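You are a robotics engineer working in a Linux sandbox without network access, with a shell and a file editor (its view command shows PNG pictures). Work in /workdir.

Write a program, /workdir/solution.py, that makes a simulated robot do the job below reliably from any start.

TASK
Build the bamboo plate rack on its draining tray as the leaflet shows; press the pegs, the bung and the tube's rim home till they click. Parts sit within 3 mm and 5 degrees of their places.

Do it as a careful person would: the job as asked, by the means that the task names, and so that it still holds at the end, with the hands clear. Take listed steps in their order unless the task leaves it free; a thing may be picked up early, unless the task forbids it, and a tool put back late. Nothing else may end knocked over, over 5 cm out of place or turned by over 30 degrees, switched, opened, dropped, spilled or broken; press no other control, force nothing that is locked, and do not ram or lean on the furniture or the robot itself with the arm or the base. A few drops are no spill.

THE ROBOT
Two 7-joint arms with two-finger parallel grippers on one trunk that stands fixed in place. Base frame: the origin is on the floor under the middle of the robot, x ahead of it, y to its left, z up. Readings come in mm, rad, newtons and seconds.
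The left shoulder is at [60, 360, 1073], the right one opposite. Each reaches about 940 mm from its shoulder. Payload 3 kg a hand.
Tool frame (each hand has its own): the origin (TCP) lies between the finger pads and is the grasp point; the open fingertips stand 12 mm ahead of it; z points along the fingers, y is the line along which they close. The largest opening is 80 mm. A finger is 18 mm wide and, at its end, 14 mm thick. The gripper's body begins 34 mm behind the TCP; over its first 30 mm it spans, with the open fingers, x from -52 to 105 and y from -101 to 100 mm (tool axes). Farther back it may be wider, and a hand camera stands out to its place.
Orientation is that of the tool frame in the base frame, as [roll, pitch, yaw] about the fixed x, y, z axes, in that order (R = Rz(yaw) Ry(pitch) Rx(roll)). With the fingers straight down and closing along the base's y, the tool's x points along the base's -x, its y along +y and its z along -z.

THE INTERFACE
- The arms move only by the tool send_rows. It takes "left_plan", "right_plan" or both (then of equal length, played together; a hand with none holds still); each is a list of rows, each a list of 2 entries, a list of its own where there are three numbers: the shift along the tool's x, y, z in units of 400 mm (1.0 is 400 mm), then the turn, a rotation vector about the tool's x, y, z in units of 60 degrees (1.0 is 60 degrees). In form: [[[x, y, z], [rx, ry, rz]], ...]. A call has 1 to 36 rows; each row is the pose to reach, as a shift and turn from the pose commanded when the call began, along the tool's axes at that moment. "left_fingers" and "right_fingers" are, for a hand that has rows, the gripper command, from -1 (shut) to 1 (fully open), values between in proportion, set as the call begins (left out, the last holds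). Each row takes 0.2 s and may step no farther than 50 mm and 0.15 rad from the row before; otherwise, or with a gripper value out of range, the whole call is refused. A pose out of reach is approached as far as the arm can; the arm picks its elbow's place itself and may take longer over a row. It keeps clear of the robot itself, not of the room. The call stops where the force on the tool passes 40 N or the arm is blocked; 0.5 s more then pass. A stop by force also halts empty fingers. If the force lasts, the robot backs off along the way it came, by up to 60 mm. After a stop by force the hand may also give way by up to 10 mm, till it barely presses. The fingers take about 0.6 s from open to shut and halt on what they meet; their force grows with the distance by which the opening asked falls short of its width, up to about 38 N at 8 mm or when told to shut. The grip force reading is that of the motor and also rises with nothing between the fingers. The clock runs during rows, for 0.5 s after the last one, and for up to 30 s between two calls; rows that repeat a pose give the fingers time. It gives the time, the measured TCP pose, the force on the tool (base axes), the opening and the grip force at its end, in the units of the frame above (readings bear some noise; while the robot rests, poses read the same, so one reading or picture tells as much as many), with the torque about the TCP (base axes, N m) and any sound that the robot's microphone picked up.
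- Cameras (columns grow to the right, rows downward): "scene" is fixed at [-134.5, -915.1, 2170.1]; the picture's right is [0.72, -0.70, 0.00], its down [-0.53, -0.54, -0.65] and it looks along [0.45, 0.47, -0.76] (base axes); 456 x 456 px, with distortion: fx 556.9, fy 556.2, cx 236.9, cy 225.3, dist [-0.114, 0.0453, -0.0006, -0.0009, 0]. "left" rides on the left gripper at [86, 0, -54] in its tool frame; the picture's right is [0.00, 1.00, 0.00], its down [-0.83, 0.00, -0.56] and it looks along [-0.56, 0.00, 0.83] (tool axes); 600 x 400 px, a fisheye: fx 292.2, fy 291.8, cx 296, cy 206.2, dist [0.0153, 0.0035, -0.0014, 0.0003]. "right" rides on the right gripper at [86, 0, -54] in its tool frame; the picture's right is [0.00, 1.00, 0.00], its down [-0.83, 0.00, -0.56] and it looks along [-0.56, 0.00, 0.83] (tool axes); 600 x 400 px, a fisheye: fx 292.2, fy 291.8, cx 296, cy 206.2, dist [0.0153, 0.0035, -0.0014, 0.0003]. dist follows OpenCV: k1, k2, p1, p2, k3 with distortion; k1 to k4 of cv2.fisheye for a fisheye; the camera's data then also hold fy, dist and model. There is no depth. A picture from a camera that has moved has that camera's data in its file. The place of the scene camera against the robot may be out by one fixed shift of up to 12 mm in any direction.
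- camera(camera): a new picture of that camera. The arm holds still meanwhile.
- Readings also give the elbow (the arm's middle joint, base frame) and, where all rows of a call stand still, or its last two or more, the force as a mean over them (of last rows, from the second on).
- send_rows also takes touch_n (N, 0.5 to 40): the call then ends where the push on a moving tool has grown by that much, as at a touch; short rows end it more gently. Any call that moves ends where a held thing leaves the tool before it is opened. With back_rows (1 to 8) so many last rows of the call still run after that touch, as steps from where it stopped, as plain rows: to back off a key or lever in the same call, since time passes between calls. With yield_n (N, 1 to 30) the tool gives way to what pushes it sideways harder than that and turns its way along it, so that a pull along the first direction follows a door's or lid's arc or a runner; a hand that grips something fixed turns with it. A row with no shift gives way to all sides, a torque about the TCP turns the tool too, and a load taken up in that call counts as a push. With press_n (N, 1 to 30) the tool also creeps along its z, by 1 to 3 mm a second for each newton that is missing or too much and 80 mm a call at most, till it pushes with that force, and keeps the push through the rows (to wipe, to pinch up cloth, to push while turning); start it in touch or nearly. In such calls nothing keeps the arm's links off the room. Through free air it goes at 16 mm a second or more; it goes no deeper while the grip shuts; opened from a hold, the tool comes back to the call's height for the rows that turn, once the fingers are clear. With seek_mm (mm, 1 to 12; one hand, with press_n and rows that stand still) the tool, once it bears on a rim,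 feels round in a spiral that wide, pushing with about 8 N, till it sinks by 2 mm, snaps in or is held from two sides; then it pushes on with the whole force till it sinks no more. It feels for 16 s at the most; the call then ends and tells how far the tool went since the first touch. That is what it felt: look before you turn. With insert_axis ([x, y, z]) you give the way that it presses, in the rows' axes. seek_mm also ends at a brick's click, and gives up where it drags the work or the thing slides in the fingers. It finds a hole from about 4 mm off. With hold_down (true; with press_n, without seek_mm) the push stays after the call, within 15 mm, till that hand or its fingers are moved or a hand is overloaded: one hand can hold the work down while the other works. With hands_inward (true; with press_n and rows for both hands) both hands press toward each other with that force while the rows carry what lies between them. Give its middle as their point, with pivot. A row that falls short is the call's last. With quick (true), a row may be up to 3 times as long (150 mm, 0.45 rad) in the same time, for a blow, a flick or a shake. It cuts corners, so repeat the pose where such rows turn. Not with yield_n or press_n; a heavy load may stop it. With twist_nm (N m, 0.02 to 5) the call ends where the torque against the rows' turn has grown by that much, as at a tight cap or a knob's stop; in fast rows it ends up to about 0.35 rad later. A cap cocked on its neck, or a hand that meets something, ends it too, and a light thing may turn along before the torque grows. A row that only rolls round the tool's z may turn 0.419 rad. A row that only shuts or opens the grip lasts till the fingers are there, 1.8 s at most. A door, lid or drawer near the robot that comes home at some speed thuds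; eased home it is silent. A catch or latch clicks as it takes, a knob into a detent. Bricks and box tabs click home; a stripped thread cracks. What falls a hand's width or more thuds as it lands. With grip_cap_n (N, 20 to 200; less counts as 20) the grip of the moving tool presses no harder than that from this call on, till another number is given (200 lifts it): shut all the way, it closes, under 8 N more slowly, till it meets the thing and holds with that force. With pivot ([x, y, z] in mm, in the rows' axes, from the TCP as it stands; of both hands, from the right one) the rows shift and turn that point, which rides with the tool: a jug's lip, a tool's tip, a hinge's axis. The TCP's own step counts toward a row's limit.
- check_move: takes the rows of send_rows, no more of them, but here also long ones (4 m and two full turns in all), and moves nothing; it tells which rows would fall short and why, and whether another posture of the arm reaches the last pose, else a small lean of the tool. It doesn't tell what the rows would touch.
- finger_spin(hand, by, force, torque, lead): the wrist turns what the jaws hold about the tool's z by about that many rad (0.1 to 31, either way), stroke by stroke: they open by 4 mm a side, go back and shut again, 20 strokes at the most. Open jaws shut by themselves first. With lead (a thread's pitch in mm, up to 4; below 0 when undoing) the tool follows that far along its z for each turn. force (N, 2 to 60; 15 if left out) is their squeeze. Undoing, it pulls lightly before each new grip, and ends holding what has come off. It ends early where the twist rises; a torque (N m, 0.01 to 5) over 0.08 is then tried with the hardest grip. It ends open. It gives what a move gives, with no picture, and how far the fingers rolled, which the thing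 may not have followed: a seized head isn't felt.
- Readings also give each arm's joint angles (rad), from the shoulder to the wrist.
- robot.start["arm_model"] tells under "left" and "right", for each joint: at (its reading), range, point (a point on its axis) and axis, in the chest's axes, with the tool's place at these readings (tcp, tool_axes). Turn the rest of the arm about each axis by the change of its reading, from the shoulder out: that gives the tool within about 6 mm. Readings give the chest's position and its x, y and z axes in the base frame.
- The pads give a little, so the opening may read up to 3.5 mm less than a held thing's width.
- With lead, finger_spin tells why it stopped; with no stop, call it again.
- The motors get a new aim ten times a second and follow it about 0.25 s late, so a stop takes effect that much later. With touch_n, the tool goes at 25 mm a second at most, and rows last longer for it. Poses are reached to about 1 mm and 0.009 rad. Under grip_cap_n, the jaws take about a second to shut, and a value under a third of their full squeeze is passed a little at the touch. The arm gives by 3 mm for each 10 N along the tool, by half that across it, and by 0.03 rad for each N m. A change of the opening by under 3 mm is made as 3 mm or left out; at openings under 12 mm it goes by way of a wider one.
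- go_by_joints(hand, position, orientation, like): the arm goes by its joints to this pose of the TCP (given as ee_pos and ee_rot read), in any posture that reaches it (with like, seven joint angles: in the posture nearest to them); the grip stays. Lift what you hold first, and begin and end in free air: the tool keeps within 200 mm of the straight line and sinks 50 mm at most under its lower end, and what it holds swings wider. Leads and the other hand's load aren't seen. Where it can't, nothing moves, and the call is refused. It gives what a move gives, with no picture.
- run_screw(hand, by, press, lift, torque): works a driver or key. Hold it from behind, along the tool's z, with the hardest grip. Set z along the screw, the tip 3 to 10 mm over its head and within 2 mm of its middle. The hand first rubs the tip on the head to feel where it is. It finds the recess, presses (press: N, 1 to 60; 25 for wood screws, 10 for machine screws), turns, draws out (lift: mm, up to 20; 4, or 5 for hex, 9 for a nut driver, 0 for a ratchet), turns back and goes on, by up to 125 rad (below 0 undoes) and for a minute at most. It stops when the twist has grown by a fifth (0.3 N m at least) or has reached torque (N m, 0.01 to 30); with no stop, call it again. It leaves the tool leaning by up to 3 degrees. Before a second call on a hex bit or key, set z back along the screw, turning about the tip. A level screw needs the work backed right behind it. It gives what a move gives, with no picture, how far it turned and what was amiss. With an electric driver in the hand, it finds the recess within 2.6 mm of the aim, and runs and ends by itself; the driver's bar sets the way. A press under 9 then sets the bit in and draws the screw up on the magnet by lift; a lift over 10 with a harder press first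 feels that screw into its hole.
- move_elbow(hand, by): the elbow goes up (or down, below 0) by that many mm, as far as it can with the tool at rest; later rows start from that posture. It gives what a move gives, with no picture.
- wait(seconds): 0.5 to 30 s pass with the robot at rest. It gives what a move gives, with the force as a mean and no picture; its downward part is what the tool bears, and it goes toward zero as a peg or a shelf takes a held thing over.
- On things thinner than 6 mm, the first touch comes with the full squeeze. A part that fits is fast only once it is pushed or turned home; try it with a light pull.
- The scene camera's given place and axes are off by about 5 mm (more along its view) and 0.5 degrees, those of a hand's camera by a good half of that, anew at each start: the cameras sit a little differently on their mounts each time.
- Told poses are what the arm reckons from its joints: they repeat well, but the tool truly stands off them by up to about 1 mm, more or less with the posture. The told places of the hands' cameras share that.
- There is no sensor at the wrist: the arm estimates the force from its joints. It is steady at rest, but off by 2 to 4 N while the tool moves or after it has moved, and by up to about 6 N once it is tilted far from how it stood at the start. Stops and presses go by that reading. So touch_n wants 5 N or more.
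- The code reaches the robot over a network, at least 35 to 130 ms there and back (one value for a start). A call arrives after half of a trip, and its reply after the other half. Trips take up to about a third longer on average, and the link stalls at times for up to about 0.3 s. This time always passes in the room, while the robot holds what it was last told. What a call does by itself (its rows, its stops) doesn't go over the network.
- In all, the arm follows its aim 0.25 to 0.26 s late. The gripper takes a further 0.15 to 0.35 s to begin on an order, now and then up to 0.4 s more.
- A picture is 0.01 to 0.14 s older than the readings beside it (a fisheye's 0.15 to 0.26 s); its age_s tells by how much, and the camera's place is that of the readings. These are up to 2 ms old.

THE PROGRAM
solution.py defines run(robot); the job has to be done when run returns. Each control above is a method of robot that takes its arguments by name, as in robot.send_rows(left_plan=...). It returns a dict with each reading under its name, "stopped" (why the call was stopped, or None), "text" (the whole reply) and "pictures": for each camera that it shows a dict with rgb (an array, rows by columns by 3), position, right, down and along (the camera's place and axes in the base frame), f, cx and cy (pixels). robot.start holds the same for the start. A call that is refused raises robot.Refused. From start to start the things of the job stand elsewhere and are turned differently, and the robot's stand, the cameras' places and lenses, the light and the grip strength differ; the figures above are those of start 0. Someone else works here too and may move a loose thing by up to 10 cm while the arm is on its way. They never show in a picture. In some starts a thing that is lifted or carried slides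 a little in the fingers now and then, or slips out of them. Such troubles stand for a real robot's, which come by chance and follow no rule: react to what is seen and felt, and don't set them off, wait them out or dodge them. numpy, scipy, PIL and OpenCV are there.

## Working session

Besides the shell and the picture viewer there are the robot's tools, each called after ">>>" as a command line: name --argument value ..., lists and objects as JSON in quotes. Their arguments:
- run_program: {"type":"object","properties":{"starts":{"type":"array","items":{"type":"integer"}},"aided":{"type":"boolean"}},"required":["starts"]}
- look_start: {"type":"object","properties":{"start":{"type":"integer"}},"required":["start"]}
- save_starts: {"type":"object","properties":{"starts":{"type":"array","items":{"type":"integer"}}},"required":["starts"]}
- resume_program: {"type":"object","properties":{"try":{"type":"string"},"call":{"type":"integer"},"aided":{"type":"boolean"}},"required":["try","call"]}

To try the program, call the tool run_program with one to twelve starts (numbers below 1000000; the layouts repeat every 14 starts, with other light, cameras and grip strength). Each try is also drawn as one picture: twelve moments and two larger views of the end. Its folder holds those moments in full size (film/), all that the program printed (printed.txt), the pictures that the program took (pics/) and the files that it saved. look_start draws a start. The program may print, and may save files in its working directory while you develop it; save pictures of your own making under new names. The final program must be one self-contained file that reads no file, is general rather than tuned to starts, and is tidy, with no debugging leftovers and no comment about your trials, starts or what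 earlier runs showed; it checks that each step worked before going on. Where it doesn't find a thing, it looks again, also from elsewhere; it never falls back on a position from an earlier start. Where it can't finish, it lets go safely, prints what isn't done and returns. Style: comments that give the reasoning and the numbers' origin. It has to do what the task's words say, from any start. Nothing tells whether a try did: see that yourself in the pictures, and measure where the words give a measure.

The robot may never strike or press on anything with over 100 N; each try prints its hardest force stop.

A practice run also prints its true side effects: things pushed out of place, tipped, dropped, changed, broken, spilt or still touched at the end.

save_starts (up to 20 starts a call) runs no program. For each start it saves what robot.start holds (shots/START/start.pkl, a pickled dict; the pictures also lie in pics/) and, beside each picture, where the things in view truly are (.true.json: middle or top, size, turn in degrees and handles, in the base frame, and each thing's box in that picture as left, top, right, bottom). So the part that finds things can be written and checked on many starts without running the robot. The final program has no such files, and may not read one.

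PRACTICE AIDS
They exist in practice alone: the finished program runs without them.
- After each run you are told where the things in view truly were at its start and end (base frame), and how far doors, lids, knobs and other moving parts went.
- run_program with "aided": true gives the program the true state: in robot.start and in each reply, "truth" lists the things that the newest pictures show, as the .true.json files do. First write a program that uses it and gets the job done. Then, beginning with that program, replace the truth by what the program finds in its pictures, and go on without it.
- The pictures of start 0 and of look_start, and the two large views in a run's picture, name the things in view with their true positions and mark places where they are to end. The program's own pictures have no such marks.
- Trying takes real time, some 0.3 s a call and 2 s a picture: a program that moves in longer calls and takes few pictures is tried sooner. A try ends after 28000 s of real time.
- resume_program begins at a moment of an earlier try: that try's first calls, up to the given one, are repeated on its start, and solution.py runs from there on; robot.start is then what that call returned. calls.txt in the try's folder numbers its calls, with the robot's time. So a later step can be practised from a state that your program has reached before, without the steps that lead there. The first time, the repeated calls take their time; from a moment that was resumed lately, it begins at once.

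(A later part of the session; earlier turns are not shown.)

>>> run_program --starts '[4,8,12]'

```text
start 4: the program ran to its end; ended at 49 s after 26 calls; force stops 0; side effects: none; picture: runs/008_start4/film.png
truly, at the start (base frame, mm): draining tray middle [763.0, -51.0, 751.0], turned -179.0 degrees; rack foot middle [832.0, 93.0, 752.0], turned -3.0 degrees; rack rail middle [760.0, 245.0, 751.0], turned 0.0 degrees; rack foot middle [609.0, 151.0, 752.0], turned 151.0 degrees; rack rail middle [711.0, 373.0, 751.0], turned 135.0 degrees; drain sieve middle [583.0, -537.0, 744.0], turned -25.0 degrees; chopstick tube middle [892.0, -231.0, 792.0], turned -20.0 degrees; rack peg middle [717.0, -385.0, 784.0], turned -68.0 degrees; rack peg middle [758.0, -368.0, 784.0], turned -68.0 degrees; rack peg middle [799.0, -352.0, 784.0], turned -68.0 degrees; rack peg middle [839.0, -335.0, 784.0], turned -68.0 degrees; rack peg middle [880.0, -318.0, 784.0], turned -68.0 degrees; rack peg middle [734.0, -426.0, 784.0], turned -68.0 degrees; rack peg middle [775.0, -409.0, 784.0], turned -68.0 degrees; rack peg middle [816.0, -392.0, 784.0], turned -68.0 degrees; rack peg middle [856.0, -376.0, 784.0], turned -68.0 degrees
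truly, at the end (base frame, mm): draining tray middle [763.0, -51.0, 751.0], turned -179.0 degrees; rack foot middle [832.0, 93.0, 752.0], turned -3.0 degrees; rack rail middle [760.0, 245.0, 751.0], turned 0.0 degrees; rack foot middle [609.0, 151.0, 752.0], turned 151.0 degrees; rack rail middle [711.0, 373.0, 751.0], turned 135.0 degrees; drain sieve middle [583.0, -537.0, 744.0], turned -25.0 degrees; chopstick tube middle [892.0, -231.0, 792.0], turned -20.0 degrees; rack peg middle [717.0, -385.0, 784.0], turned -68.0 degrees; rack peg middle [758.0, -368.0, 784.0], turned -68.0 degrees; rack peg middle [799.0, -352.0, 784.0], turned -68.0 degrees; rack peg middle [839.0, -335.0, 784.0], turned -68.0 degrees; rack peg middle [880.0, -318.0, 784.0], turned -68.0 degrees; rack peg middle [734.0, -426.0, 784.0], turned -68.0 degrees; rack peg middle [775.0, -409.0, 784.0], turned -68.0 degrees; rack peg middle [816.0, -392.0, 784.0], turned -68.0 degrees; rack peg middle [856.0, -376.0, 784.0], turned -68.0 degrees
left 3.2 None [ 0.101 -0.9    0.299  0.001 -0.     0.001] [373.  97. 138.] [ -5. -35. -14. 150.  -9.  65. -12.]
right 5.1 None [-0.1   -0.2    0.4   -0.001  0.     0.   ] [373.  97. 138.] [-10. -35.  -9. 150.  -6.  64. -14.]
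left 11.8 None [ 0.22  -0.301  0.388  0.004 -0.002  0.002] [260.  44.  17.] [ -13.    8.    5.  127.   22.   12. -209.]
left 14.1 None [ 0.11  -0.6   -0.167  0.002  0.003 -0.002] [233.  45.  40.] [  14.   12.   -6.  122.  -15.   13. -158.]
left 16.2 None [ 0.482  0.299 -1.244 -0.002 -0.004  0.003] [189.  53.  61.] [  36.   19.  -10.  111.  -31.   23. -127.]
left 19.9 None [-0.401 -0.098  0.539 -0.003 -0.001 -0.002] [149.  91. 145.] [ 41.  25. -16. 102.  -2.  58. -63.]
left 23.5 None [ 0.083 -0.4    0.208  0.     0.001  0.002] [94. 97. 95.] [ 43.  37. -26.  86.  19.  66.  13.]
left 27.1 None [ 0.3    0.1    0.001  0.001 -0.004 -0.   ] [373.  97. 138.] [ 25. -44. -39. 149. -27.  71.   4.]
right 33.6 None [ 0.633 -0.406  0.307  0.002  0.    -0.008] [260.  44.  17.] [ -13.    8.    4.  127.   21.   12. -208.]
right 35.8 None [ 0.819 -0.195  1.285 -0.    -0.006  0.006] [233.  45.  40.] [  13.   12.   -5.  122.  -16.   12. -158.]
right 38.0 None [-0.584  0.201  0.33  -0.004  0.001 -0.   ] [189.  53.  61.] [  35.   18.   -9.  111.  -31.   24. -127.]
right 41.6 None [ 0.126 -0.299  0.43  -0.001 -0.005  0.002] [149.  91. 145.] [ 40.  25. -15. 102.  -3.  58. -62.]
right 45.2 None [ 0.028  0.202 -0.298  0.006 -0.004 -0.004] [95. 97. 95.] [ 42.  37. -24.  86.  18.  66.  14.]
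right 48.8 None [-0.401  0.301 -0.499  0.002  0.002 -0.002] [373.  97. 138.] [ 24. -44. -38. 149. -27.  70.   4.]

start 8: the program ran to its end; ended at 49 s after 26 calls; force stops 0; side effects: none; picture: runs/008_start8/film.png
truly, at the start (base frame, mm): draining tray middle [758.0, 36.0, 751.0], turned -91.0 degrees; rack foot middle [849.0, 274.0, 752.0], turned -6.0 degrees; rack rail middle [786.0, 376.0, 751.0], turned 1.0 degrees; rack foot middle [650.0, 332.0, 752.0], turned -4.0 degrees; rack rail middle [703.0, 469.0, 751.0], turned 17.0 degrees; drain sieve middle [699.0, -350.0, 744.0], turned -119.0 degrees; chopstick tube middle [819.0, -418.0, 792.0], turned 54.0 degrees; rack peg middle [672.0, -173.0, 784.0], turned -90.0 degrees; rack peg middle [716.0, -173.0, 784.0], turned -90.0 degrees; rack peg middle [760.0, -173.0, 784.0], turned -90.0 degrees; rack peg middle [804.0, -173.0, 784.0], turned -90.0 degrees; rack peg middle [848.0, -173.0, 784.0], turned -90.0 degrees; rack peg middle [672.0, -217.0, 784.0], turned -90.0 degrees; rack peg middle [716.0, -217.0, 784.0], turned -90.0 degrees; rack peg middle [760.0, -217.0, 784.0], turned -90.0 degrees; rack peg middle [804.0, -217.0, 784.0], turned -90.0 degrees
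truly, at the end (base frame, mm): draining tray middle [758.0, 36.0, 751.0], turned -91.0 degrees; rack foot middle [849.0, 274.0, 752.0], turned -6.0 degrees; rack rail middle [786.0, 376.0, 751.0], turned 1.0 degrees; rack foot middle [650.0, 332.0, 752.0], turned -4.0 degrees; rack rail middle [703.0, 469.0, 751.0], turned 17.0 degrees; drain sieve middle [699.0, -350.0, 744.0], turned -119.0 degrees; chopstick tube middle [819.0, -418.0, 792.0], turned 54.0 degrees; rack peg middle [672.0, -173.0, 784.0], turned -90.0 degrees; rack peg middle [716.0, -173.0, 784.0], turned -90.0 degrees; rack peg middle [760.0, -173.0, 784.0], turned -90.0 degrees; rack peg middle [804.0, -173.0, 784.0], turned -90.0 degrees; rack peg middle [848.0, -173.0, 784.0], turned -90.0 degrees; rack peg middle [672.0, -217.0, 784.0], turned -90.0 degrees; rack peg middle [716.0, -217.0, 784.0], turned -90.0 degrees; rack peg middle [760.0, -217.0, 784.0], turned -90.0 degrees; rack peg middle [804.0, -217.0, 784.0], turned -90.0 degrees
left 2.6 None [-0.5  0.   0.5 -0.  -0.  -0. ] [373.  97. 138.] [ -5. -35. -13. 150.  -8.  65. -12.]
right 4.9 None [-0.7    0.1    0.1   -0.001  0.     0.   ] [373.  97. 138.] [ -4. -35. -14. 150.  -9.  65. -12.]
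left 11.6 None [ 0.199 -0.5   -0.47  -0.002  0.     0.005] [260.  44.  17.] [ -12.    8.    4.  127.   21.   12. -208.]
left 13.8 None [ 0.907 -0.607  1.334  0.003  0.    -0.002] [233.  45.  40.] [  13.   12.   -6.  122.  -15.   13. -158.]
left 16.1 None [ 0.116  0.799 -0.168 -0.003 -0.004 -0.004] [189.  53.  61.] [  36.   18.  -11.  111.  -31.   23. -127.]
left 19.7 None [ 0.543  0.202 -0.209  0.003  0.003  0.003] [149.  91. 145.] [ 41.  25. -17. 103.  -2.  57. -63.]
left 23.2 None [ 0.117  0.3   -0.19   0.002  0.001 -0.   ] [94. 97. 95.] [ 44.  37. -26.  86.  19.  66.  13.]
left 26.8 None [ 1.398e+00 -1.202e+00  8.000e-03 -1.000e-03 -5.000e-03 -2.000e-03] [373.  97. 138.] [ 25. -43. -39. 148. -27.  71.   4.]
right 33.7 None [-0.223  0.003  0.332 -0.005  0.001 -0.004] [260.  44.  17.] [ -12.    8.    4.  127.   22.   12. -208.]
right 35.9 None [ 0.694  0.102 -0.134 -0.    -0.002  0.002] [233.  45.  40.] [  13.   12.   -6.  122.  -16.   12. -158.]
right 38.2 None [-0.275  0.1   -0.307  0.002 -0.002 -0.   ] [189.  53.  61.] [  36.   18.  -10.  111.  -31.   23. -127.]
right 41.9 None [-0.527  0.201  0.111  0.002  0.002 -0.002] [149.  91. 145.] [ 41.  26. -16. 102.  -2.  58. -63.]
right 45.5 None [-0.261 -1.    -0.427  0.001 -0.004  0.002] [95. 97. 95.] [ 43.  37. -26.  86.  19.  66.  13.]
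right 49.1 None [-0.799  0.501  0.3   -0.004  0.002 -0.   ] [373.  97. 138.] [ 24. -44. -38. 149. -27.  71.   4.]

start 12: the program ran to its end; ended at 49 s after 26 calls; force stops 0; side effects: none; picture: runs/008_start12/film.png
truly, at the start (base frame, mm): draining tray middle [764.0, 93.0, 751.0], turned -8.0 degrees; rack foot middle [636.0, 330.0, 752.0], turned -16.0 degrees; rack rail middle [816.0, 408.0, 751.0], turned -177.0 degrees; rack foot middle [876.0, 313.0, 752.0], turned 165.0 degrees; rack rail middle [797.0, 484.0, 751.0], turned 15.0 degrees; drain sieve middle [921.0, -418.0, 744.0], turned -144.0 degrees; chopstick tube middle [957.0, -329.0, 792.0], turned 111.0 degrees; rack peg middle [670.0, -199.0, 784.0], turned -92.0 degrees; rack peg middle [714.0, -201.0, 784.0], turned -92.0 degrees; rack peg middle [758.0, -203.0, 784.0], turned -92.0 degrees; rack peg middle [802.0, -204.0, 784.0], turned -92.0 degrees; rack peg middle [845.0, -206.0, 784.0], turned -92.0 degrees; rack peg middle [668.0, -243.0, 784.0], turned -92.0 degrees; rack peg middle [712.0, -245.0, 784.0], turned -92.0 degrees; rack peg middle [756.0, -247.0, 784.0], turned -92.0 degrees; rack peg middle [800.0, -248.0, 784.0], turned -92.0 degrees
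truly, at the end (base frame, mm): draining tray middle [764.0, 93.0, 751.0], turned -8.0 degrees; rack foot middle [636.0, 330.0, 752.0], turned -16.0 degrees; rack rail middle [816.0, 408.0, 751.0], turned -177.0 degrees; rack foot middle [876.0, 313.0, 752.0], turned 165.0 degrees; rack rail middle [797.0, 484.0, 751.0], turned 15.0 degrees; drain sieve middle [921.0, -418.0, 744.0], turned -144.0 degrees; chopstick tube middle [957.0, -329.0, 792.0], turned 111.0 degrees; rack peg middle [670.0, -199.0, 784.0], turned -92.0 degrees; rack peg middle [714.0, -201.0, 784.0], turned -92.0 degrees; rack peg middle [758.0, -203.0, 784.0], turned -92.0 degrees; rack peg middle [802.0, -204.0, 784.0], turned -92.0 degrees; rack peg middle [845.0, -206.0, 784.0], turned -92.0 degrees; rack peg middle [668.0, -243.0, 784.0], turned -92.0 degrees; rack peg middle [712.0, -245.0, 784.0], turned -92.0 degrees; rack peg middle [756.0, -247.0, 784.0], turned -92.0 degrees; rack peg middle [800.0, -248.0, 784.0], turned -92.0 degrees
left 3.0 None [-0.2   -0.2   -0.2    0.001  0.    -0.   ] [373.  97. 138.] [ -5. -35. -13. 150.  -8.  65. -12.]
right 5.3 None [ 0.    -0.098  0.5   -0.004  0.     0.   ] [373.  97. 138.] [-33. -35.  13. 150.   8.  65. -26.]
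left 12.0 None [ 0.579  0.6    0.394  0.002 -0.002  0.002] [260.  44.  17.] [ -15.    8.    6.  127.   21.   12. -209.]
left 14.2 None [-0.42  -0.903  0.799  0.002 -0.002  0.002] [233.  45.  40.] [  12.   12.   -4.  122.  -16.   13. -157.]
left 16.4 None [ 0.058  0.3   -0.444 -0.001 -0.001  0.002] [189.  53.  61.] [  35.   18.   -9.  111.  -32.   24. -127.]
left 20.0 None [ 0.106  0.401 -0.59   0.001 -0.003  0.001] [149.  91. 145.] [ 39.  25. -15. 102.  -3.  57. -62.]
left 23.6 None [-0.318 -0.4    0.17   0.004 -0.004 -0.004] [95. 97. 95.] [ 43.  37. -25.  86.  18.  66.  14.]
left 27.2 None [-9.500e-02 -4.170e-01 -2.598e+00 -7.000e-03 -2.000e-03 -2.000e-03] [373.  97. 138.] [ 23. -43. -38. 149. -26.  70.   3.]
right 33.7 None [ 0.137 -1.1   -0.026 -0.    -0.004 -0.002] [260.  44.  17.] [ -30.    9.   21.  128.   14.   11. -203.]
right 36.0 None [-0.027  0.7    0.222  0.001 -0.004 -0.003] [233.  45.  40.] [  -1.   13.    8.  121.  -24.   14. -151.]
right 38.3 None [-8.000e-02  4.020e-01  1.386e+00 -1.000e-03  8.000e-03  2.000e-03] [189.  53.  61.] [  19.   18.    8.  110.  -39.   27. -122.]
right 42.1 None [-0.274  0.398 -0.759 -0.003  0.004 -0.002] [149.  91. 145.] [ 23.  25.   3. 102. -12.  58. -57.]
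right 45.7 None [-0.379 -0.201 -0.236  0.    -0.004  0.004] [95. 97. 95.] [28. 34. -6. 86.  6. 65. 20.]
right 49.4 None [-0.702 -0.597 -0.001  0.002  0.    -0.004] [373.  97. 138.] [  7. -37. -24. 150. -16.  66.  -6.]
```

```bash
cd /workdir && ls -la . src tmp runs && wc -l src/*.py && cat src/a_shapes.py
```

```text
.:
total 104
drwxr-xr-x  9 agent agent  4096 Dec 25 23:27 .
drwxr-xr-x 22 root  root   4096 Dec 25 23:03 ..
drwxr-xr-x  2 agent agent  4096 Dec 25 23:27 __pycache__
-rw-r--r--  1 agent agent  2912 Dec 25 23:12 base.py
-rw-r--r--  1 agent agent  2928 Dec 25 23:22 dev.py
-rw-r--r--  1 agent agent  3329 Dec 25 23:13 geo.py
-rwxr-xr-x  1 agent agent   198 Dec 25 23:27 mk.sh
drwxr-xr-x  2 agent agent  4096 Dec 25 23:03 pics
-rwxr-xr-x  1 agent agent    73 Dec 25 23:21 py
drwxr-xr-x 10 agent agent  4096 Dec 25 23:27 runs
drwxr-xr-x 20 agent agent  4096 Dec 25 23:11 shots
-rw-r--r--  1 agent agent 41375 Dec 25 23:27 solution.py
drwxr-xr-x  2 agent agent  4096 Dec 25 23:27 src
drwxr-xr-x  3 agent agent  4096 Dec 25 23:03 start0
drwxr-xr-x  2 agent agent  4096 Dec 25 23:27 tmp
-rw-r--r--  1 agent agent   250 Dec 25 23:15 truth.py

runs:
total 40
drwxr-xr-x 10 agent agent 4096 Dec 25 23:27 .
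drwxr-xr-x  9 agent agent 4096 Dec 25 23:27 ..
drwxr-xr-x  3 agent agent 4096 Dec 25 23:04 002_start1
drwxr-xr-x  4 agent agent 4096 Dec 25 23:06 003_start1
drwxr-xr-x  4 agent agent 4096 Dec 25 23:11 004_start1
drwxr-xr-x  4 agent agent 4096 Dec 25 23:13 006_start1
drwxr-xr-x  4 agent agent 4096 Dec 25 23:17 007_start1
drwxr-xr-x  4 agent agent 4096 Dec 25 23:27 008_start12
drwxr-xr-x  4 agent agent 4096 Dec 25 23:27 008_start4
drwxr-xr-x  4 agent agent 4096 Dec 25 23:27 008_start8

src:
total 52
drwxr-xr-x 2 agent agent  4096 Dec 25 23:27 .
drwxr-xr-x 9 agent agent  4096 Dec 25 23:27 ..
-rw-r--r-- 1 agent agent 13700 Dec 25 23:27 a_shapes.py
-rw-r--r-- 1 agent agent 12129 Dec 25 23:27 b_vision.py
-rw-r--r-- 1 agent agent  7037 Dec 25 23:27 c_search.py
-rw-r--r-- 1 agent agent  7682 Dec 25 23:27 d_arm.py

tmp:
total 5188
drwxr-xr-x 2 agent agent    4096 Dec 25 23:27 .
drwxr-xr-x 9 agent agent    4096 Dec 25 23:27 ..
-rw-r--r-- 1 agent agent 1016272 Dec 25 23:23 a.png
-rw-r--r-- 1 agent agent 2431428 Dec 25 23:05 m1.png
-rw-r--r-- 1 agent agent 1838050 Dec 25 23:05 m2.png
-rw-r--r-- 1 agent agent     827 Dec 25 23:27 survey.py
-rw-r--r-- 1 agent agent    3268 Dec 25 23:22 t1.py
-rw-r--r-- 1 agent agent    2121 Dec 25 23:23 t2.py
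  306 src/a_shapes.py
  225 src/b_vision.py
  128 src/c_search.py
  150 src/d_arm.py
  809 total
import itertools
from collections import namedtuple

import cv2
import numpy as np
from scipy import ndimage
from scipy.spatial.transform import Rotation

# ----------------------------------------------------------------------------
# Poses: 4 x 4 matrices, in mm; angles in degrees unless a name says otherwise.
# ----------------------------------------------------------------------------

UP = np.array([0.0, 0.0, 1.0])


def pose_of(position=(0, 0, 0), yaw=0.0, pitch=0.0, roll=0.0):
    pose = np.eye(4)
    pose[:3, :3] = Rotation.from_euler("ZYX", [yaw, pitch, roll], degrees=True).as_matrix()
    pose[:3, 3] = position
    return pose


def inverse(pose):
    result = np.eye(4)
    result[:3, :3] = pose[:3, :3].T
    result[:3, 3] = -pose[:3, :3].T @ pose[:3, 3]
    return result


def apply(pose, points):
    return np.asarray(points, float) @ pose[:3, :3].T + pose[:3, 3]


def shifted(pose, by):
    result = pose.copy()
    result[:3, 3] += by
    return result


def from_twist(twist):
    """Pose from a shift (mm) and a rotation vector (rad)."""
    pose = np.eye(4)
    pose[:3, :3] = Rotation.from_rotvec(twist[3:]).as_matrix()
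    pose[:3, 3] = twist[:3]
    return pose


def to_twist(pose):
    return np.r_[pose[:3, 3], Rotation.from_matrix(pose[:3, :3]).as_rotvec()]


def yaw_of(pose):
    return np.degrees(np.arctan2(pose[1, 0], pose[0, 0]))


def lean_of(pose):
    """Angle between a pose's z and the vertical."""
    return np.degrees(np.arccos(np.clip(pose[2, 2], -1, 1)))


def wrapped(angle, period=360.0):
    return (angle + period / 2) % period - period / 2


def unit(vectors):
    return vectors / np.maximum(np.linalg.norm(vectors, axis=-1, keepdims=True), 1e-12)


# ----------------------------------------------------------------------------
# Shapes. Each is a few boxes and upright cylinders, with its origin in the middle
# of its underside. The sizes were measured in rectified hand-camera pictures.
# ----------------------------------------------------------------------------

# How surfaces look beside the table's green: log brightness, log R/G and log G/B.
# Taking them relative to the table removes exposure and colour cast.
TABLE, WHITE_TOP, WHITE, WOOD_TOP, WOOD, BROWN_TOP, BROWN, ORANGE, STEEL_TOP, STEEL, HOLE, UNKNOWN = range(12)
LOOKS = np.array([
    [0.0, 0.0, 0.0], [1.15, 0.19, -0.19], [0.8, 0.19, -0.19], [0.35, 0.45, 0.32], [-0.1, 0.47, 0.40],
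    [0.15, 0.50, 0.15], [-0.35, 0.50, 0.20], [0.25, 0.85, 0.60], [0.6, 0.15, -0.22], [0.1, 0.15, -0.22],
    [-1.0, 0.35, 0.10], [0.0, 0.0, 0.0]])
MATERIAL = np.array([TABLE, WHITE, WHITE, WOOD, WOOD, BROWN, BROWN, ORANGE, STEEL, STEEL, HOLE, UNKNOWN])

# half holds a box's half sizes, or a cylinder's radius, bore radius and half height.
Solid = namedtuple("Solid", "is_round centre half top side")


def box(xs, ys, zs, top=UNKNOWN, side=UNKNOWN):
    low, high = np.sort(np.array([xs, ys, zs], float), axis=1).T
    return Solid(False, (low + high) / 2, (high - low) / 2, top, side)


def cylinder(radius, zs, top, side, at=(0, 0), bore=0.0):
    centre = np.array([at[0], at[1], (zs[0] + zs[1]) / 2])
    return Solid(True, centre, np.array([radius, bore, (zs[1] - zs[0]) / 2]), top, side)


def both(half):
    return -half, half


def spaced(length, step):
    """Evenly spaced offsets from the middle of a length, clear of its ends."""
    count = max(1, int(length / step))
    return (np.arange(count) + 0.5) * length / count - length / 2


class Shape:
    """Solids, with points along their edges to look for in pictures."""

    def __init__(self, solids, step=3.0):
        self.solids, self.step = solids, step
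        points, tangents = [], []
        for solid in solids:
            if solid.is_round:
                radius, bore, height = solid.half
                for r, z in [(radius, height), (radius, -height)] + [(bore, height)] * int(bore > 0):
                    angles = spaced(2 * np.pi, min(step / r, 0.4))
                    ring = np.c_[np.cos(angles), np.sin(angles), 0 * angles]
                    points.append(solid.centre + r * ring + z * UP)
                    tangents.append(np.cross(UP, ring))
                continue
            for axis, a, b in itertools.product(range(3), (-1, 1), (-1, 1)):
                along = np.eye(3)[axis]
                corner = np.insert([a, b], axis, 0) * solid.half
                offsets = spaced(2 * solid.half[axis], step)
                points.append(solid.centre + corner + offsets[:, None] * along)
                tangents.append(np.tile(along, (len(offsets), 1)))
        self.points, self.tangents = np.vstack(points), np.vstack(tangents)
        self.low, self.high = self.points.min(axis=0), self.points.max(axis=0)
        self.middle = (self.low + self.high) / 2
        self.radius = np.linalg.norm(self.points - self.middle, axis=1).max()

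    def edges_from(self, eye):
        """The fixed edges plus the outlines of the cylinders as seen from eye."""
        points, tangents = [self.points], [self.tangents]
        for solid in self.solids:
            toward, radius = (eye - solid.centre)[:2], solid.half[0]
            distance = np.linalg.norm(toward)
            if solid.is_round and solid.half[2] > 2 and distance > 1.2 * radius:
                heights = spaced(2 * solid.half[2], self.step)
                for sign in (-1, 1):
                    angle = np.arctan2(toward[1], toward[0]) + sign * np.arccos(radius / distance)
                    foot = solid.centre + radius * np.array([np.cos(angle), np.sin(angle), 0])
                    points.append(foot + heights[:, None] * UP)
                    tangents.append(np.tile(UP, (len(heights), 1)))
        return np.vstack(points), np.vstack(tangents)


# The tray's x runs toward the end with the socket; the socket lies on its +y side.
TRAY_HALF = (165.0, 95.0)
TRAY_FLOOR, TRAY_WALL = 3.0, 12.0
FOOT_XS, BRACKET_TOP = (-134.0, 58.0), 9.0
RAIL_X, RAIL_YS = -38.0, (38.0, -38.0)
SOCKET_AT, SOCKET_TOP = (122.0, 34.0), 22.0
BOSS_AT, BOSS_TOP = (122.0, -52.0), 11.0
FOOT_NOTCH_FLOOR, FOOT_HEIGHT = 16.0, 24.0
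RAIL_NOTCH, RAIL_HEIGHT = 6.0, 22.0
HOLE_XS = (-72.0, -36.0, 0.0, 36.0, 72.0)
TENON, PEG_HEIGHT = 11.5, 79.5
BUNG_STEM, BUNG_HEIGHT = 8.0, 20.0
SIEVE_HEIGHT, TUBE_HEIGHT = 9.0, 105.0
RIM_SKIRT, RIM_HEIGHT = 9.0, 12.0
HOLDER_HEIGHT = 15.0
HOLDER_HOLES = [(x, y) for x in (-88.0, -44.0, 0.0, 44.0, 88.0) for y in (-22.0, 22.0)]


def hole_at(at, radius, z):
    return cylinder(radius, (z, z + 0.02), HOLE, HOLE, at)


def tray_shape():
    (x, y), corner, wall = TRAY_HALF, 12.0, 3.0
    high = (0, TRAY_WALL)
    solids = [box(both(x - 4), both(y - 4), (0, TRAY_FLOOR), WHITE, WHITE),
              cylinder(31, (0, SOCKET_TOP), WHITE_TOP, WHITE, SOCKET_AT, bore=27.6),
              cylinder(10.7, (0, BOSS_TOP), WHITE_TOP, WHITE, BOSS_AT), hole_at(BOSS_AT, 6.15, BOSS_TOP)]
    for sign in (-1, 1):
        solids.append(box(both(x - corner), (sign * y, sign * (y - wall)), high, WHITE_TOP, WHITE))
        solids.append(box((sign * x, sign * (x - wall)), both(y - corner), high, WHITE_TOP, WHITE))
        for other in (-1, 1):
            solids.append(cylinder(corner, high, UNKNOWN, UNKNOWN, (sign * (x - corner), other * (y - corner))))
        for at in FOOT_XS:
            for xs, ys in (((-13.6, -10.8), (55, 78)), ((10.8, 13.6), (55, 78)), (both(13.6), (75.7, 78.7))):
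                solids.append(box(at + np.array(xs), sign * np.array(ys), (0, BRACKET_TOP), WHITE_TOP, WHITE))
    return Shape(solids, step=4.0)


def leaflet_shape():
    """A 450 mm wide card that leans back by 42 degrees, as steps that enclose it; its x points back."""
    return Shape([box((0.9 * z - 3, 200), both(228), (z, z + 20)) for z in range(0, 220, 20)], step=20.0)


SHAPES = {
    "tray": tray_shape(),
    "leaflet": leaflet_shape(),
    "foot": Shape([box(both(75), both(10), (0, FOOT_NOTCH_FLOOR), WOOD_TOP, WOOD)]
                  + [box(xs, both(10), (FOOT_NOTCH_FLOOR, FOOT_HEIGHT), WOOD_TOP, WOOD)
                     for xs in ((-75, -49.8), both(26.2), (49.8, 75))], step=2.5),
    "rail": Shape([box(both(113), both(11), (RAIL_NOTCH, RAIL_HEIGHT), WOOD_TOP, WOOD)]
                  + [box(xs, both(11), (0, RAIL_NOTCH), WOOD_TOP, WOOD)
                     for xs in ((-113, -107), both(85), (107, 113))]
                  + [hole_at((x, 0), 4.86, RAIL_HEIGHT) for x in HOLE_XS]),
    "peg": Shape([cylinder(4.5, (0, TENON), WOOD, WOOD), cylinder(6.5, (TENON, PEG_HEIGHT - 3), WOOD, WOOD),
                  cylinder(5.0, (PEG_HEIGHT - 3, PEG_HEIGHT - 1), WOOD_TOP, WOOD_TOP)], step=2.0),
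    "bung": Shape([cylinder(5.6, (0, BUNG_STEM), ORANGE, ORANGE),
                   cylinder(10.5, (BUNG_STEM, BUNG_HEIGHT), ORANGE, ORANGE)], step=1.5),
    "sieve": Shape([cylinder(27, (0, SIEVE_HEIGHT), STEEL_TOP, STEEL)], step=2.0),
    "tube": Shape([cylinder(27, (0, TUBE_HEIGHT), WOOD_TOP, WOOD, bore=23.5)], step=2.5),
    "rim": Shape([cylinder(29.8, (RIM_SKIRT, RIM_HEIGHT), WHITE_TOP, WHITE, bore=23),
                  cylinder(29.8, (0, RIM_SKIRT), WHITE, WHITE, bore=27.4),
                  box(both(23), both(1.6), (RIM_SKIRT, RIM_HEIGHT), WHITE_TOP, WHITE)], step=2.0),
    "holder": Shape([box(both(106), both(38), (0, HOLDER_HEIGHT), BROWN_TOP, BROWN)]),
}


class Thing:
    def __init__(self, kind, pose, shape=None):
        self.kind, self.pose, self.shape = kind, pose, shape or SHAPES[kind]

    @property
    def middle(self):
        return apply(self.pose, self.shape.middle)


def solids_of(things):
    """All solids of these things as arrays, with the index of the thing they belong to."""
    rows = [(index, thing.pose, solid) for index, thing in enumerate(things) for solid in thing.shape.solids]
    return dict(owner=np.array([index for index, _, _ in rows]),
                axes=np.array([pose[:3, :3] for _, pose, _ in rows]),
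                centre=np.array([apply(pose, solid.centre) for _, pose, solid in rows]),
                **{name: np.array([getattr(solid, name) for _, _, solid in rows])
                   for name in ("is_round", "half", "top", "side")})


def slab(start, step, half):
    """Where rays enter and leave the space between -half and half."""
    step = np.where(np.abs(step) < 1e-9, 1e-9, step)
    first, second = (-half - start) / step, (half - start) / step
    return np.minimum(first, second), np.maximum(first, second)


def pipe(start, step, radius):
    """Where rays enter and leave an endless upright cylinder."""
    a = step[..., 0] ** 2 + step[..., 1] ** 2 + 1e-12
    b = (start[..., 0] * step[..., 0] + start[..., 1] * step[..., 1]) / a
    square = b * b - (start[..., 0] ** 2 + start[..., 1] ** 2 - radius ** 2) / a
    root = np.sqrt(np.maximum(square, 0))
    return np.where(square > 0, -b - root, np.inf), np.where(square > 0, root - b, -np.inf)


def cast(eye, rays, solids):
    """Distance and look of what each ray meets first; the table where it meets no solid."""
    distance, look = np.full(len(rays), np.inf), np.full(len(rays), TABLE)
    for index, (axes, centre, half) in enumerate(zip(solids["axes"], solids["centre"], solids["half"])):
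        offset, size = centre - eye, np.linalg.norm(half)
        near = np.flatnonzero(rays @ offset > np.sqrt(max(offset @ offset - size * size, 0)) - 1e-6
                              if offset @ offset > size * size else np.ones(len(rays), bool))
        if not len(near):
            continue
        start, step = -offset @ axes, rays[near] @ axes
        cap, leave = slab(start[2], step[:, 2], half[2])
        if solids["is_round"][index]:
            wall, out = pipe(start, step, half[0])
        else:
            wall, out = slab(start[:2], step[:, :2], half[:2])
            wall, out = wall.max(axis=1), out.min(axis=1)
        enter, leave = np.maximum(cap, wall), np.minimum(leave, out)
        if solids["is_round"][index] and half[1] > 0:
            bore_in, bore_out = pipe(start, step, half[1])
            enter = np.where((bore_in < enter) & (enter < bore_out), bore_out, enter)
        hit = (enter < leave) & (enter > 0) & (enter < distance[near])
        distance[near[hit]] = enter[hit]
        look[near[hit]] = np.where(enter[hit] == cap[hit], solids["top"][index], solids["side"][index])
    return distance, look


def distance_to(thing, points):
    """Signed distance of points from a thing's surface."""
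    local = apply(inverse(thing.pose), points)
    nearest = np.full(local.shape[:-1], np.inf)
    for solid in thing.shape.solids:
        offset = np.abs(local - solid.centre)
        if solid.is_round:
            radius = np.hypot(offset[..., 0], offset[..., 1])
            across = radius - solid.half[0]
            if solid.half[1] > 0:
                across = np.maximum(across, solid.half[1] - radius)
            beyond = np.stack([across, offset[..., 2] - solid.half[2]], axis=-1)
        else:
            beyond = offset - solid.half
        distance = np.linalg.norm(np.maximum(beyond, 0), axis=-1) + np.minimum(beyond.max(axis=-1), 0)
        nearest = np.minimum(nearest, distance)
    return nearest


def clearance(points, radii, things, enough=30.0):
    """The least room between balls (..., n, 3) and things, counted up to enough."""
    room = np.full(points.shape[:-1], enough)
    radii = np.broadcast_to(radii, room.shape)
    for thing in things:
        local = apply(inverse(thing.pose), points)
        beyond = np.maximum(thing.shape.low - local, local - thing.shape.high).max(axis=-1)
        near = beyond - radii < room.min(axis=-1, keepdims=True)
        if near.any():
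            room[near] = np.minimum(room[near], distance_to(thing, points[near]) - radii[near])
    return room.min(axis=-1)
```

```bash
cd /workdir && cat src/b_vision.py
```

```text
# ----------------------------------------------------------------------------
# Pictures, and fitting shapes to the edges in them.
# ----------------------------------------------------------------------------


def finger_shape(gap):
    """What the hand hides from its own camera, in the tool frame, a little oversize."""
    solids = [box(both(24), both(104), (-120, -32))]
    for sign in (-1, 1):
        inner = gap / 2
        solids.append(box(both(10.5), (sign * (inner - 0.5), sign * (inner + 15.5)), (-12, 13)))
        solids.append(box(both(11), (sign * (inner + 5), sign * (inner + 22)), (-22, -4)))
        solids.append(box(both(12), (sign * (inner + 3), sign * (inner + 29)), (-36, -16)))
    return Shape(solids, step=50.0)


class Mount:
    """The small fixed error in where a hand camera is said to sit."""

    def __init__(self):
        self.pose = np.eye(4)


class Picture:
    """A hand-camera picture, with the tool pose and finger gap it was taken at."""

    def __init__(self, data, tool, gap, mount):
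        self.rgb = np.asarray(data["rgb"], np.float32)
        self.focal = np.array([data["f"], data["fy"]])
        self.centre = np.array([data["cx"], data["cy"]])
        self.lens = np.asarray(data["dist"], float)
        self.told = np.eye(4)
        self.told[:3, :3] = Rotation.from_matrix(np.array([data["right"], data["down"], data["along"]]).T).as_matrix()
        self.told[:3, 3] = data["position"]
        self.tool, self.mount = tool, mount
        self.sway = Mount()  # the arm's own error in this posture; only calibration frees it
        self.hand = Thing("hand", tool, finger_shape(gap))
        self.masks = None
        # The 4 keeps the logarithm quiet in the darkest pixels.
        red, green, blue = np.log(cv2.GaussianBlur(self.rgb, (0, 0), 0.7) + 4).transpose(2, 0, 1)
        self.looks = np.dstack([(red + green + blue) / 3, red - green, green - blue])

    @property
    def pose(self):
        return self.told @ self.mount.pose @ self.sway.pose

    @property
    def eye(self):
        return self.pose[:3, 3]

    def spread(self, angle):
        k, square = self.lens, angle * angle
        return 1 + square * (k[0] + square * (k[1] + square * (k[2] + square * k[3])))

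    def project(self, points):
        local = apply(inverse(self.pose), points)
        across = np.maximum(np.hypot(local[..., 0], local[..., 1]), 1e-9)
        angle = np.minimum(np.arctan2(across, local[..., 2]), 1.6)
        return local[..., :2] * (angle * self.spread(angle) / across)[..., None] * self.focal + self.centre

    def rays(self, pixels):
        flat = (pixels - self.centre) / self.focal
        bent = np.maximum(np.linalg.norm(flat, axis=-1), 1e-9)
        angle = bent
        for _ in range(5):
            angle = bent / self.spread(angle)
        local = np.concatenate([flat * (np.sin(angle) / bent)[..., None], np.cos(angle)[..., None]], axis=-1)
        return local @ self.pose[:3, :3].T

    def shows(self, pixels, margin=3):
        """Inside the frame and the lens's image circle, which ends 1.05 rad off the axis."""
        height, width = self.rgb.shape[:2]
        return ((pixels[..., 0] > margin) & (pixels[..., 0] < width - 1 - margin)
                & (pixels[..., 1] > margin) & (pixels[..., 1] < height - 1 - margin)
                & (np.linalg.norm((pixels - self.centre) / self.focal, axis=-1) < 1.03))


def sample(image, pixels):
    """Image values at an array of pixels (rows by columns by 2)."""
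    pixels = np.asarray(pixels, np.float32)
    return cv2.remap(image, pixels[..., 0], pixels[..., 1], cv2.INTER_LINEAR, borderMode=cv2.BORDER_REPLICATE)


# Shading changes brightness much more than hue, so brightness counts least in telling surfaces apart.
LOOK_WEIGHTS = np.array([0.3, 1.0, 0.6])


def expected_edges(picture, thing, others):
    """The thing's edge points that the picture should show, and the change of look across each."""
    eye = picture.eye
    points, tangents = thing.shape.edges_from(apply(inverse(thing.pose), eye))
    world = apply(thing.pose, points)
    pixels = picture.project(world)
    along = picture.project(world + 0.1 * tangents @ thing.pose[:3, :3].T) - pixels
    length = np.linalg.norm(along, axis=1) / 0.1 * thing.shape.step  # pixels that a point stands for
    keep = picture.shows(pixels) & (length > 0.4)
    points, tangents, world, pixels, length = (a[keep] for a in (points, tangents, world, pixels, length))
    normals = unit(along[keep])[:, ::-1] * [1, -1]
    # An edge is usable where the same two surfaces lie 0.5 and 2.5 px to either side of it.
    offsets = np.array([0, -2.5, -0.5, 0.5, 2.5])
    rays = picture.rays(pixels[:, None] + offsets[:, None] * normals[:, None])
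    distance, look = cast(eye, rays.reshape(-1, 3), solids_of([thing, picture.hand] + others))
    distance, look = distance.reshape(-1, 5), look.reshape(-1, 5)
    depth = np.linalg.norm(world - eye, axis=1)
    material = MATERIAL[look]
    crease = material[:, 2] == material[:, 3]
    same = np.where(crease[:, None], look, material)
    keep = ((distance[:, 0] > depth - 0.3) & (same[:, 1] == same[:, 2]) & (same[:, 3] == same[:, 4])
            & (same[:, 2] != same[:, 3]) & (look != UNKNOWN).all(axis=1))
    edges = dict(points=points, tangents=tangents, pixels=pixels, normals=normals,
                 change=LOOKS[look[:, 3]] - LOOKS[look[:, 2]], weight=np.minimum(length, 4.0) / 4.0)
    # Edges between like colours may vanish in side light, so they count less.
    edges["plain"] = ~crease & (np.linalg.norm(edges["change"] * LOOK_WEIGHTS, axis=1) > 0.2)
    edges["weight"] *= np.where(edges["plain"], 1.0, 0.3)
    return {name: values[keep] for name, values in edges.items()}


def find_edges(picture, edges, reach):
    """Search up to reach pixels across each expected edge; adds its offset and whether it was found."""
    pixels, normals = edges["pixels"], edges["normals"]
    if not len(pixels):
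        return dict(edges, offset=np.zeros(0), found=np.zeros(0, bool))
    along = normals[:, ::-1] * [1, -1]

    def profile(image, offsets):
        line = pixels[:, None] + offsets[..., None] * normals[:, None]
        return sum(sample(image, line + shift * along[:, None]) for shift in (-1.3, 0, 1.3)) / 3

    # The best match to the expected change, as a share of it, nearer places slightly preferred.
    offsets = np.arange(-reach - 2, reach + 2.01, 0.5)
    direction = edges["change"] * LOOK_WEIGHTS
    direction = direction / np.sum(direction * edges["change"], axis=1, keepdims=True)
    level = np.einsum("nsk,nk->ns", profile(picture.looks, offsets), direction)
    rise = (level[:, 8:] + level[:, 7:-1] - level[:, 1:-7] - level[:, :-8]) / 2
    offsets = offsets[4:-4]
    peak = np.zeros(rise.shape, bool)
    peak[:, 1:-1] = (rise[:, 1:-1] >= rise[:, 2:]) & (rise[:, 1:-1] > rise[:, :-2])
    merit = np.where(peak & (rise > 0.28), np.minimum(rise, 1.0) * (1 - 0.5 * (offsets / reach) ** 2), 0)
    offset, found = offsets[merit.argmax(axis=1)], merit.max(axis=1) > 0
    # The lens blurs plain RGB values, so the edge lies where they are half way between its two sides.
    window, rough = np.linspace(-2.2, 2.2, 9), offset
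    for _ in range(3):
        colours = profile(picture.rgb, offset[:, None] + window)
        step = colours[:, -1] - colours[:, 0]
        share = np.einsum("nsk,nk->ns", colours - colours[:, :1], step) / (np.sum(step * step, axis=1)[:, None] + 1e-6)
        share = np.clip(share, 0, 1)
        offset = offset + 4.4 * (0.5 - (share[:, 1:] + share[:, :-1]).mean(axis=1) / 2)
    found &= (np.abs(offset - rough) < 1.8) & picture.shows(pixels + offset[:, None] * normals)
    return dict(edges, offset=offset, found=found)


class Unknown:
    """A pose to be fitted: how far (mm, degrees) it may stray along and about the axes of frame."""

    def __init__(self, owner, shifts, turns, frame=None):
        self.owner, self.start = owner, owner.pose.copy()
        self.frame = owner.pose.copy() if frame is None else frame
        self.sigma = np.r_[np.broadcast_to(shifts, 3), np.radians(np.broadcast_to(turns, 3))]
        self.twist = np.zeros(6)

    def move(self, step):
        self.twist += step
        self.owner.pose = self.frame @ from_twist(self.twist) @ inverse(self.frame) @ self.start

    def slopes(self, points, normals, frame):
        """How the points' heights along their normals change with each of the six motions."""
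        origin = apply(frame, self.twist[:3])
        return np.c_[normals @ frame[:3, :3], np.cross(points - origin, normals) @ frame[:3, :3]]


def lying_flat(thing, shift=20.0, turn=10.0, height=0.01, lean=0.01):
    """A thing that rests on something level: free to slide and to turn about the vertical."""
    return Unknown(thing, (shift, shift, height), (lean, lean, turn), pose_of(thing.middle))


def fit(pictures, unknowns, others, reaches=(10, 5, 3, 2.5), things=None):
    """Move the unknown poses till the things' edges lie on those in the pictures (robust Gauss-Newton)."""
    things = things or [unknown.owner for unknown in unknowns if isinstance(unknown.owner, Thing)]
    others = [other for other in others if other not in things]
    column = {id(unknown.owner): slice(6 * i, 6 * i + 6) for i, unknown in enumerate(unknowns)}
    unknown_of = {id(unknown.owner): unknown for unknown in unknowns}
    stiffness = np.concatenate([unknown.sigma ** -2.0 for unknown in unknowns])
    for reach in reaches:
        matches = []
        for picture, thing in itertools.product(pictures, things):
            rest = others + [other for other in things if other is not thing]
            edges = find_edges(picture, expected_edges(picture, thing, rest), reach)
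            edges = {name: values[edges["found"]] for name, values in edges.items()}
            seen = picture.rays(edges["pixels"] + edges["offset"][:, None] * edges["normals"])
            matches.append((picture, thing, edges, seen @ picture.pose[:3, :3]))
        for scale in reach * np.array([0.6, 0.4, 0.3, 0.25]):
            matrix = np.diag(stiffness)
            vector = -stiffness * np.concatenate([unknown.twist for unknown in unknowns])
            for picture, thing, edges, seen in matches:
                # Each point has to lie in the plane through the eye and the edge that was seen.
                points = apply(thing.pose, edges["points"])
                normals = unit(np.cross(seen @ picture.pose[:3, :3].T, edges["tangents"] @ thing.pose[:3, :3].T))
                normals *= picture.focal[0] / np.linalg.norm(points - picture.eye, axis=1, keepdims=True)
                misses = np.sum(normals * (points - picture.eye), axis=1)
                slopes = np.zeros((len(points), len(vector)))
                for owner, sign, parent in ((thing, 1, np.eye(4)), (picture.mount, -1, picture.told),
                                            (picture.sway, -1, picture.told @ picture.mount.pose)):
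                    if id(owner) in column:
                        unknown = unknown_of[id(owner)]
                        slopes[:, column[id(owner)]] = sign * unknown.slopes(points, normals, parent @ unknown.frame)
                weights = edges["weight"] / (1 + (misses / scale) ** 2) ** 2
                matrix += slopes.T @ (slopes * weights[:, None])
                vector -= slopes.T @ (weights * misses)
            step = np.linalg.solve(matrix, vector)
            for unknown in unknowns:
                unknown.move(step[column[id(unknown.owner)]])


def agreement(pictures, thing, others, within=1.3, plain_only=True):
    """The share of a thing's plain edges found where its pose puts them, and how many there should be."""
    hits = total = 0.0
    for picture in pictures:
        edges = expected_edges(picture, thing, [other for other in others if other is not thing])
        edges = find_edges(picture, edges, within + 1.5)
        weight = edges["weight"] * (edges["plain"] | (not plain_only))
        hits += np.sum(weight * (edges["found"] & (np.abs(edges["offset"]) < within)))
        total += np.sum(weight)
    return hits / max(total, 1e-6), total
```

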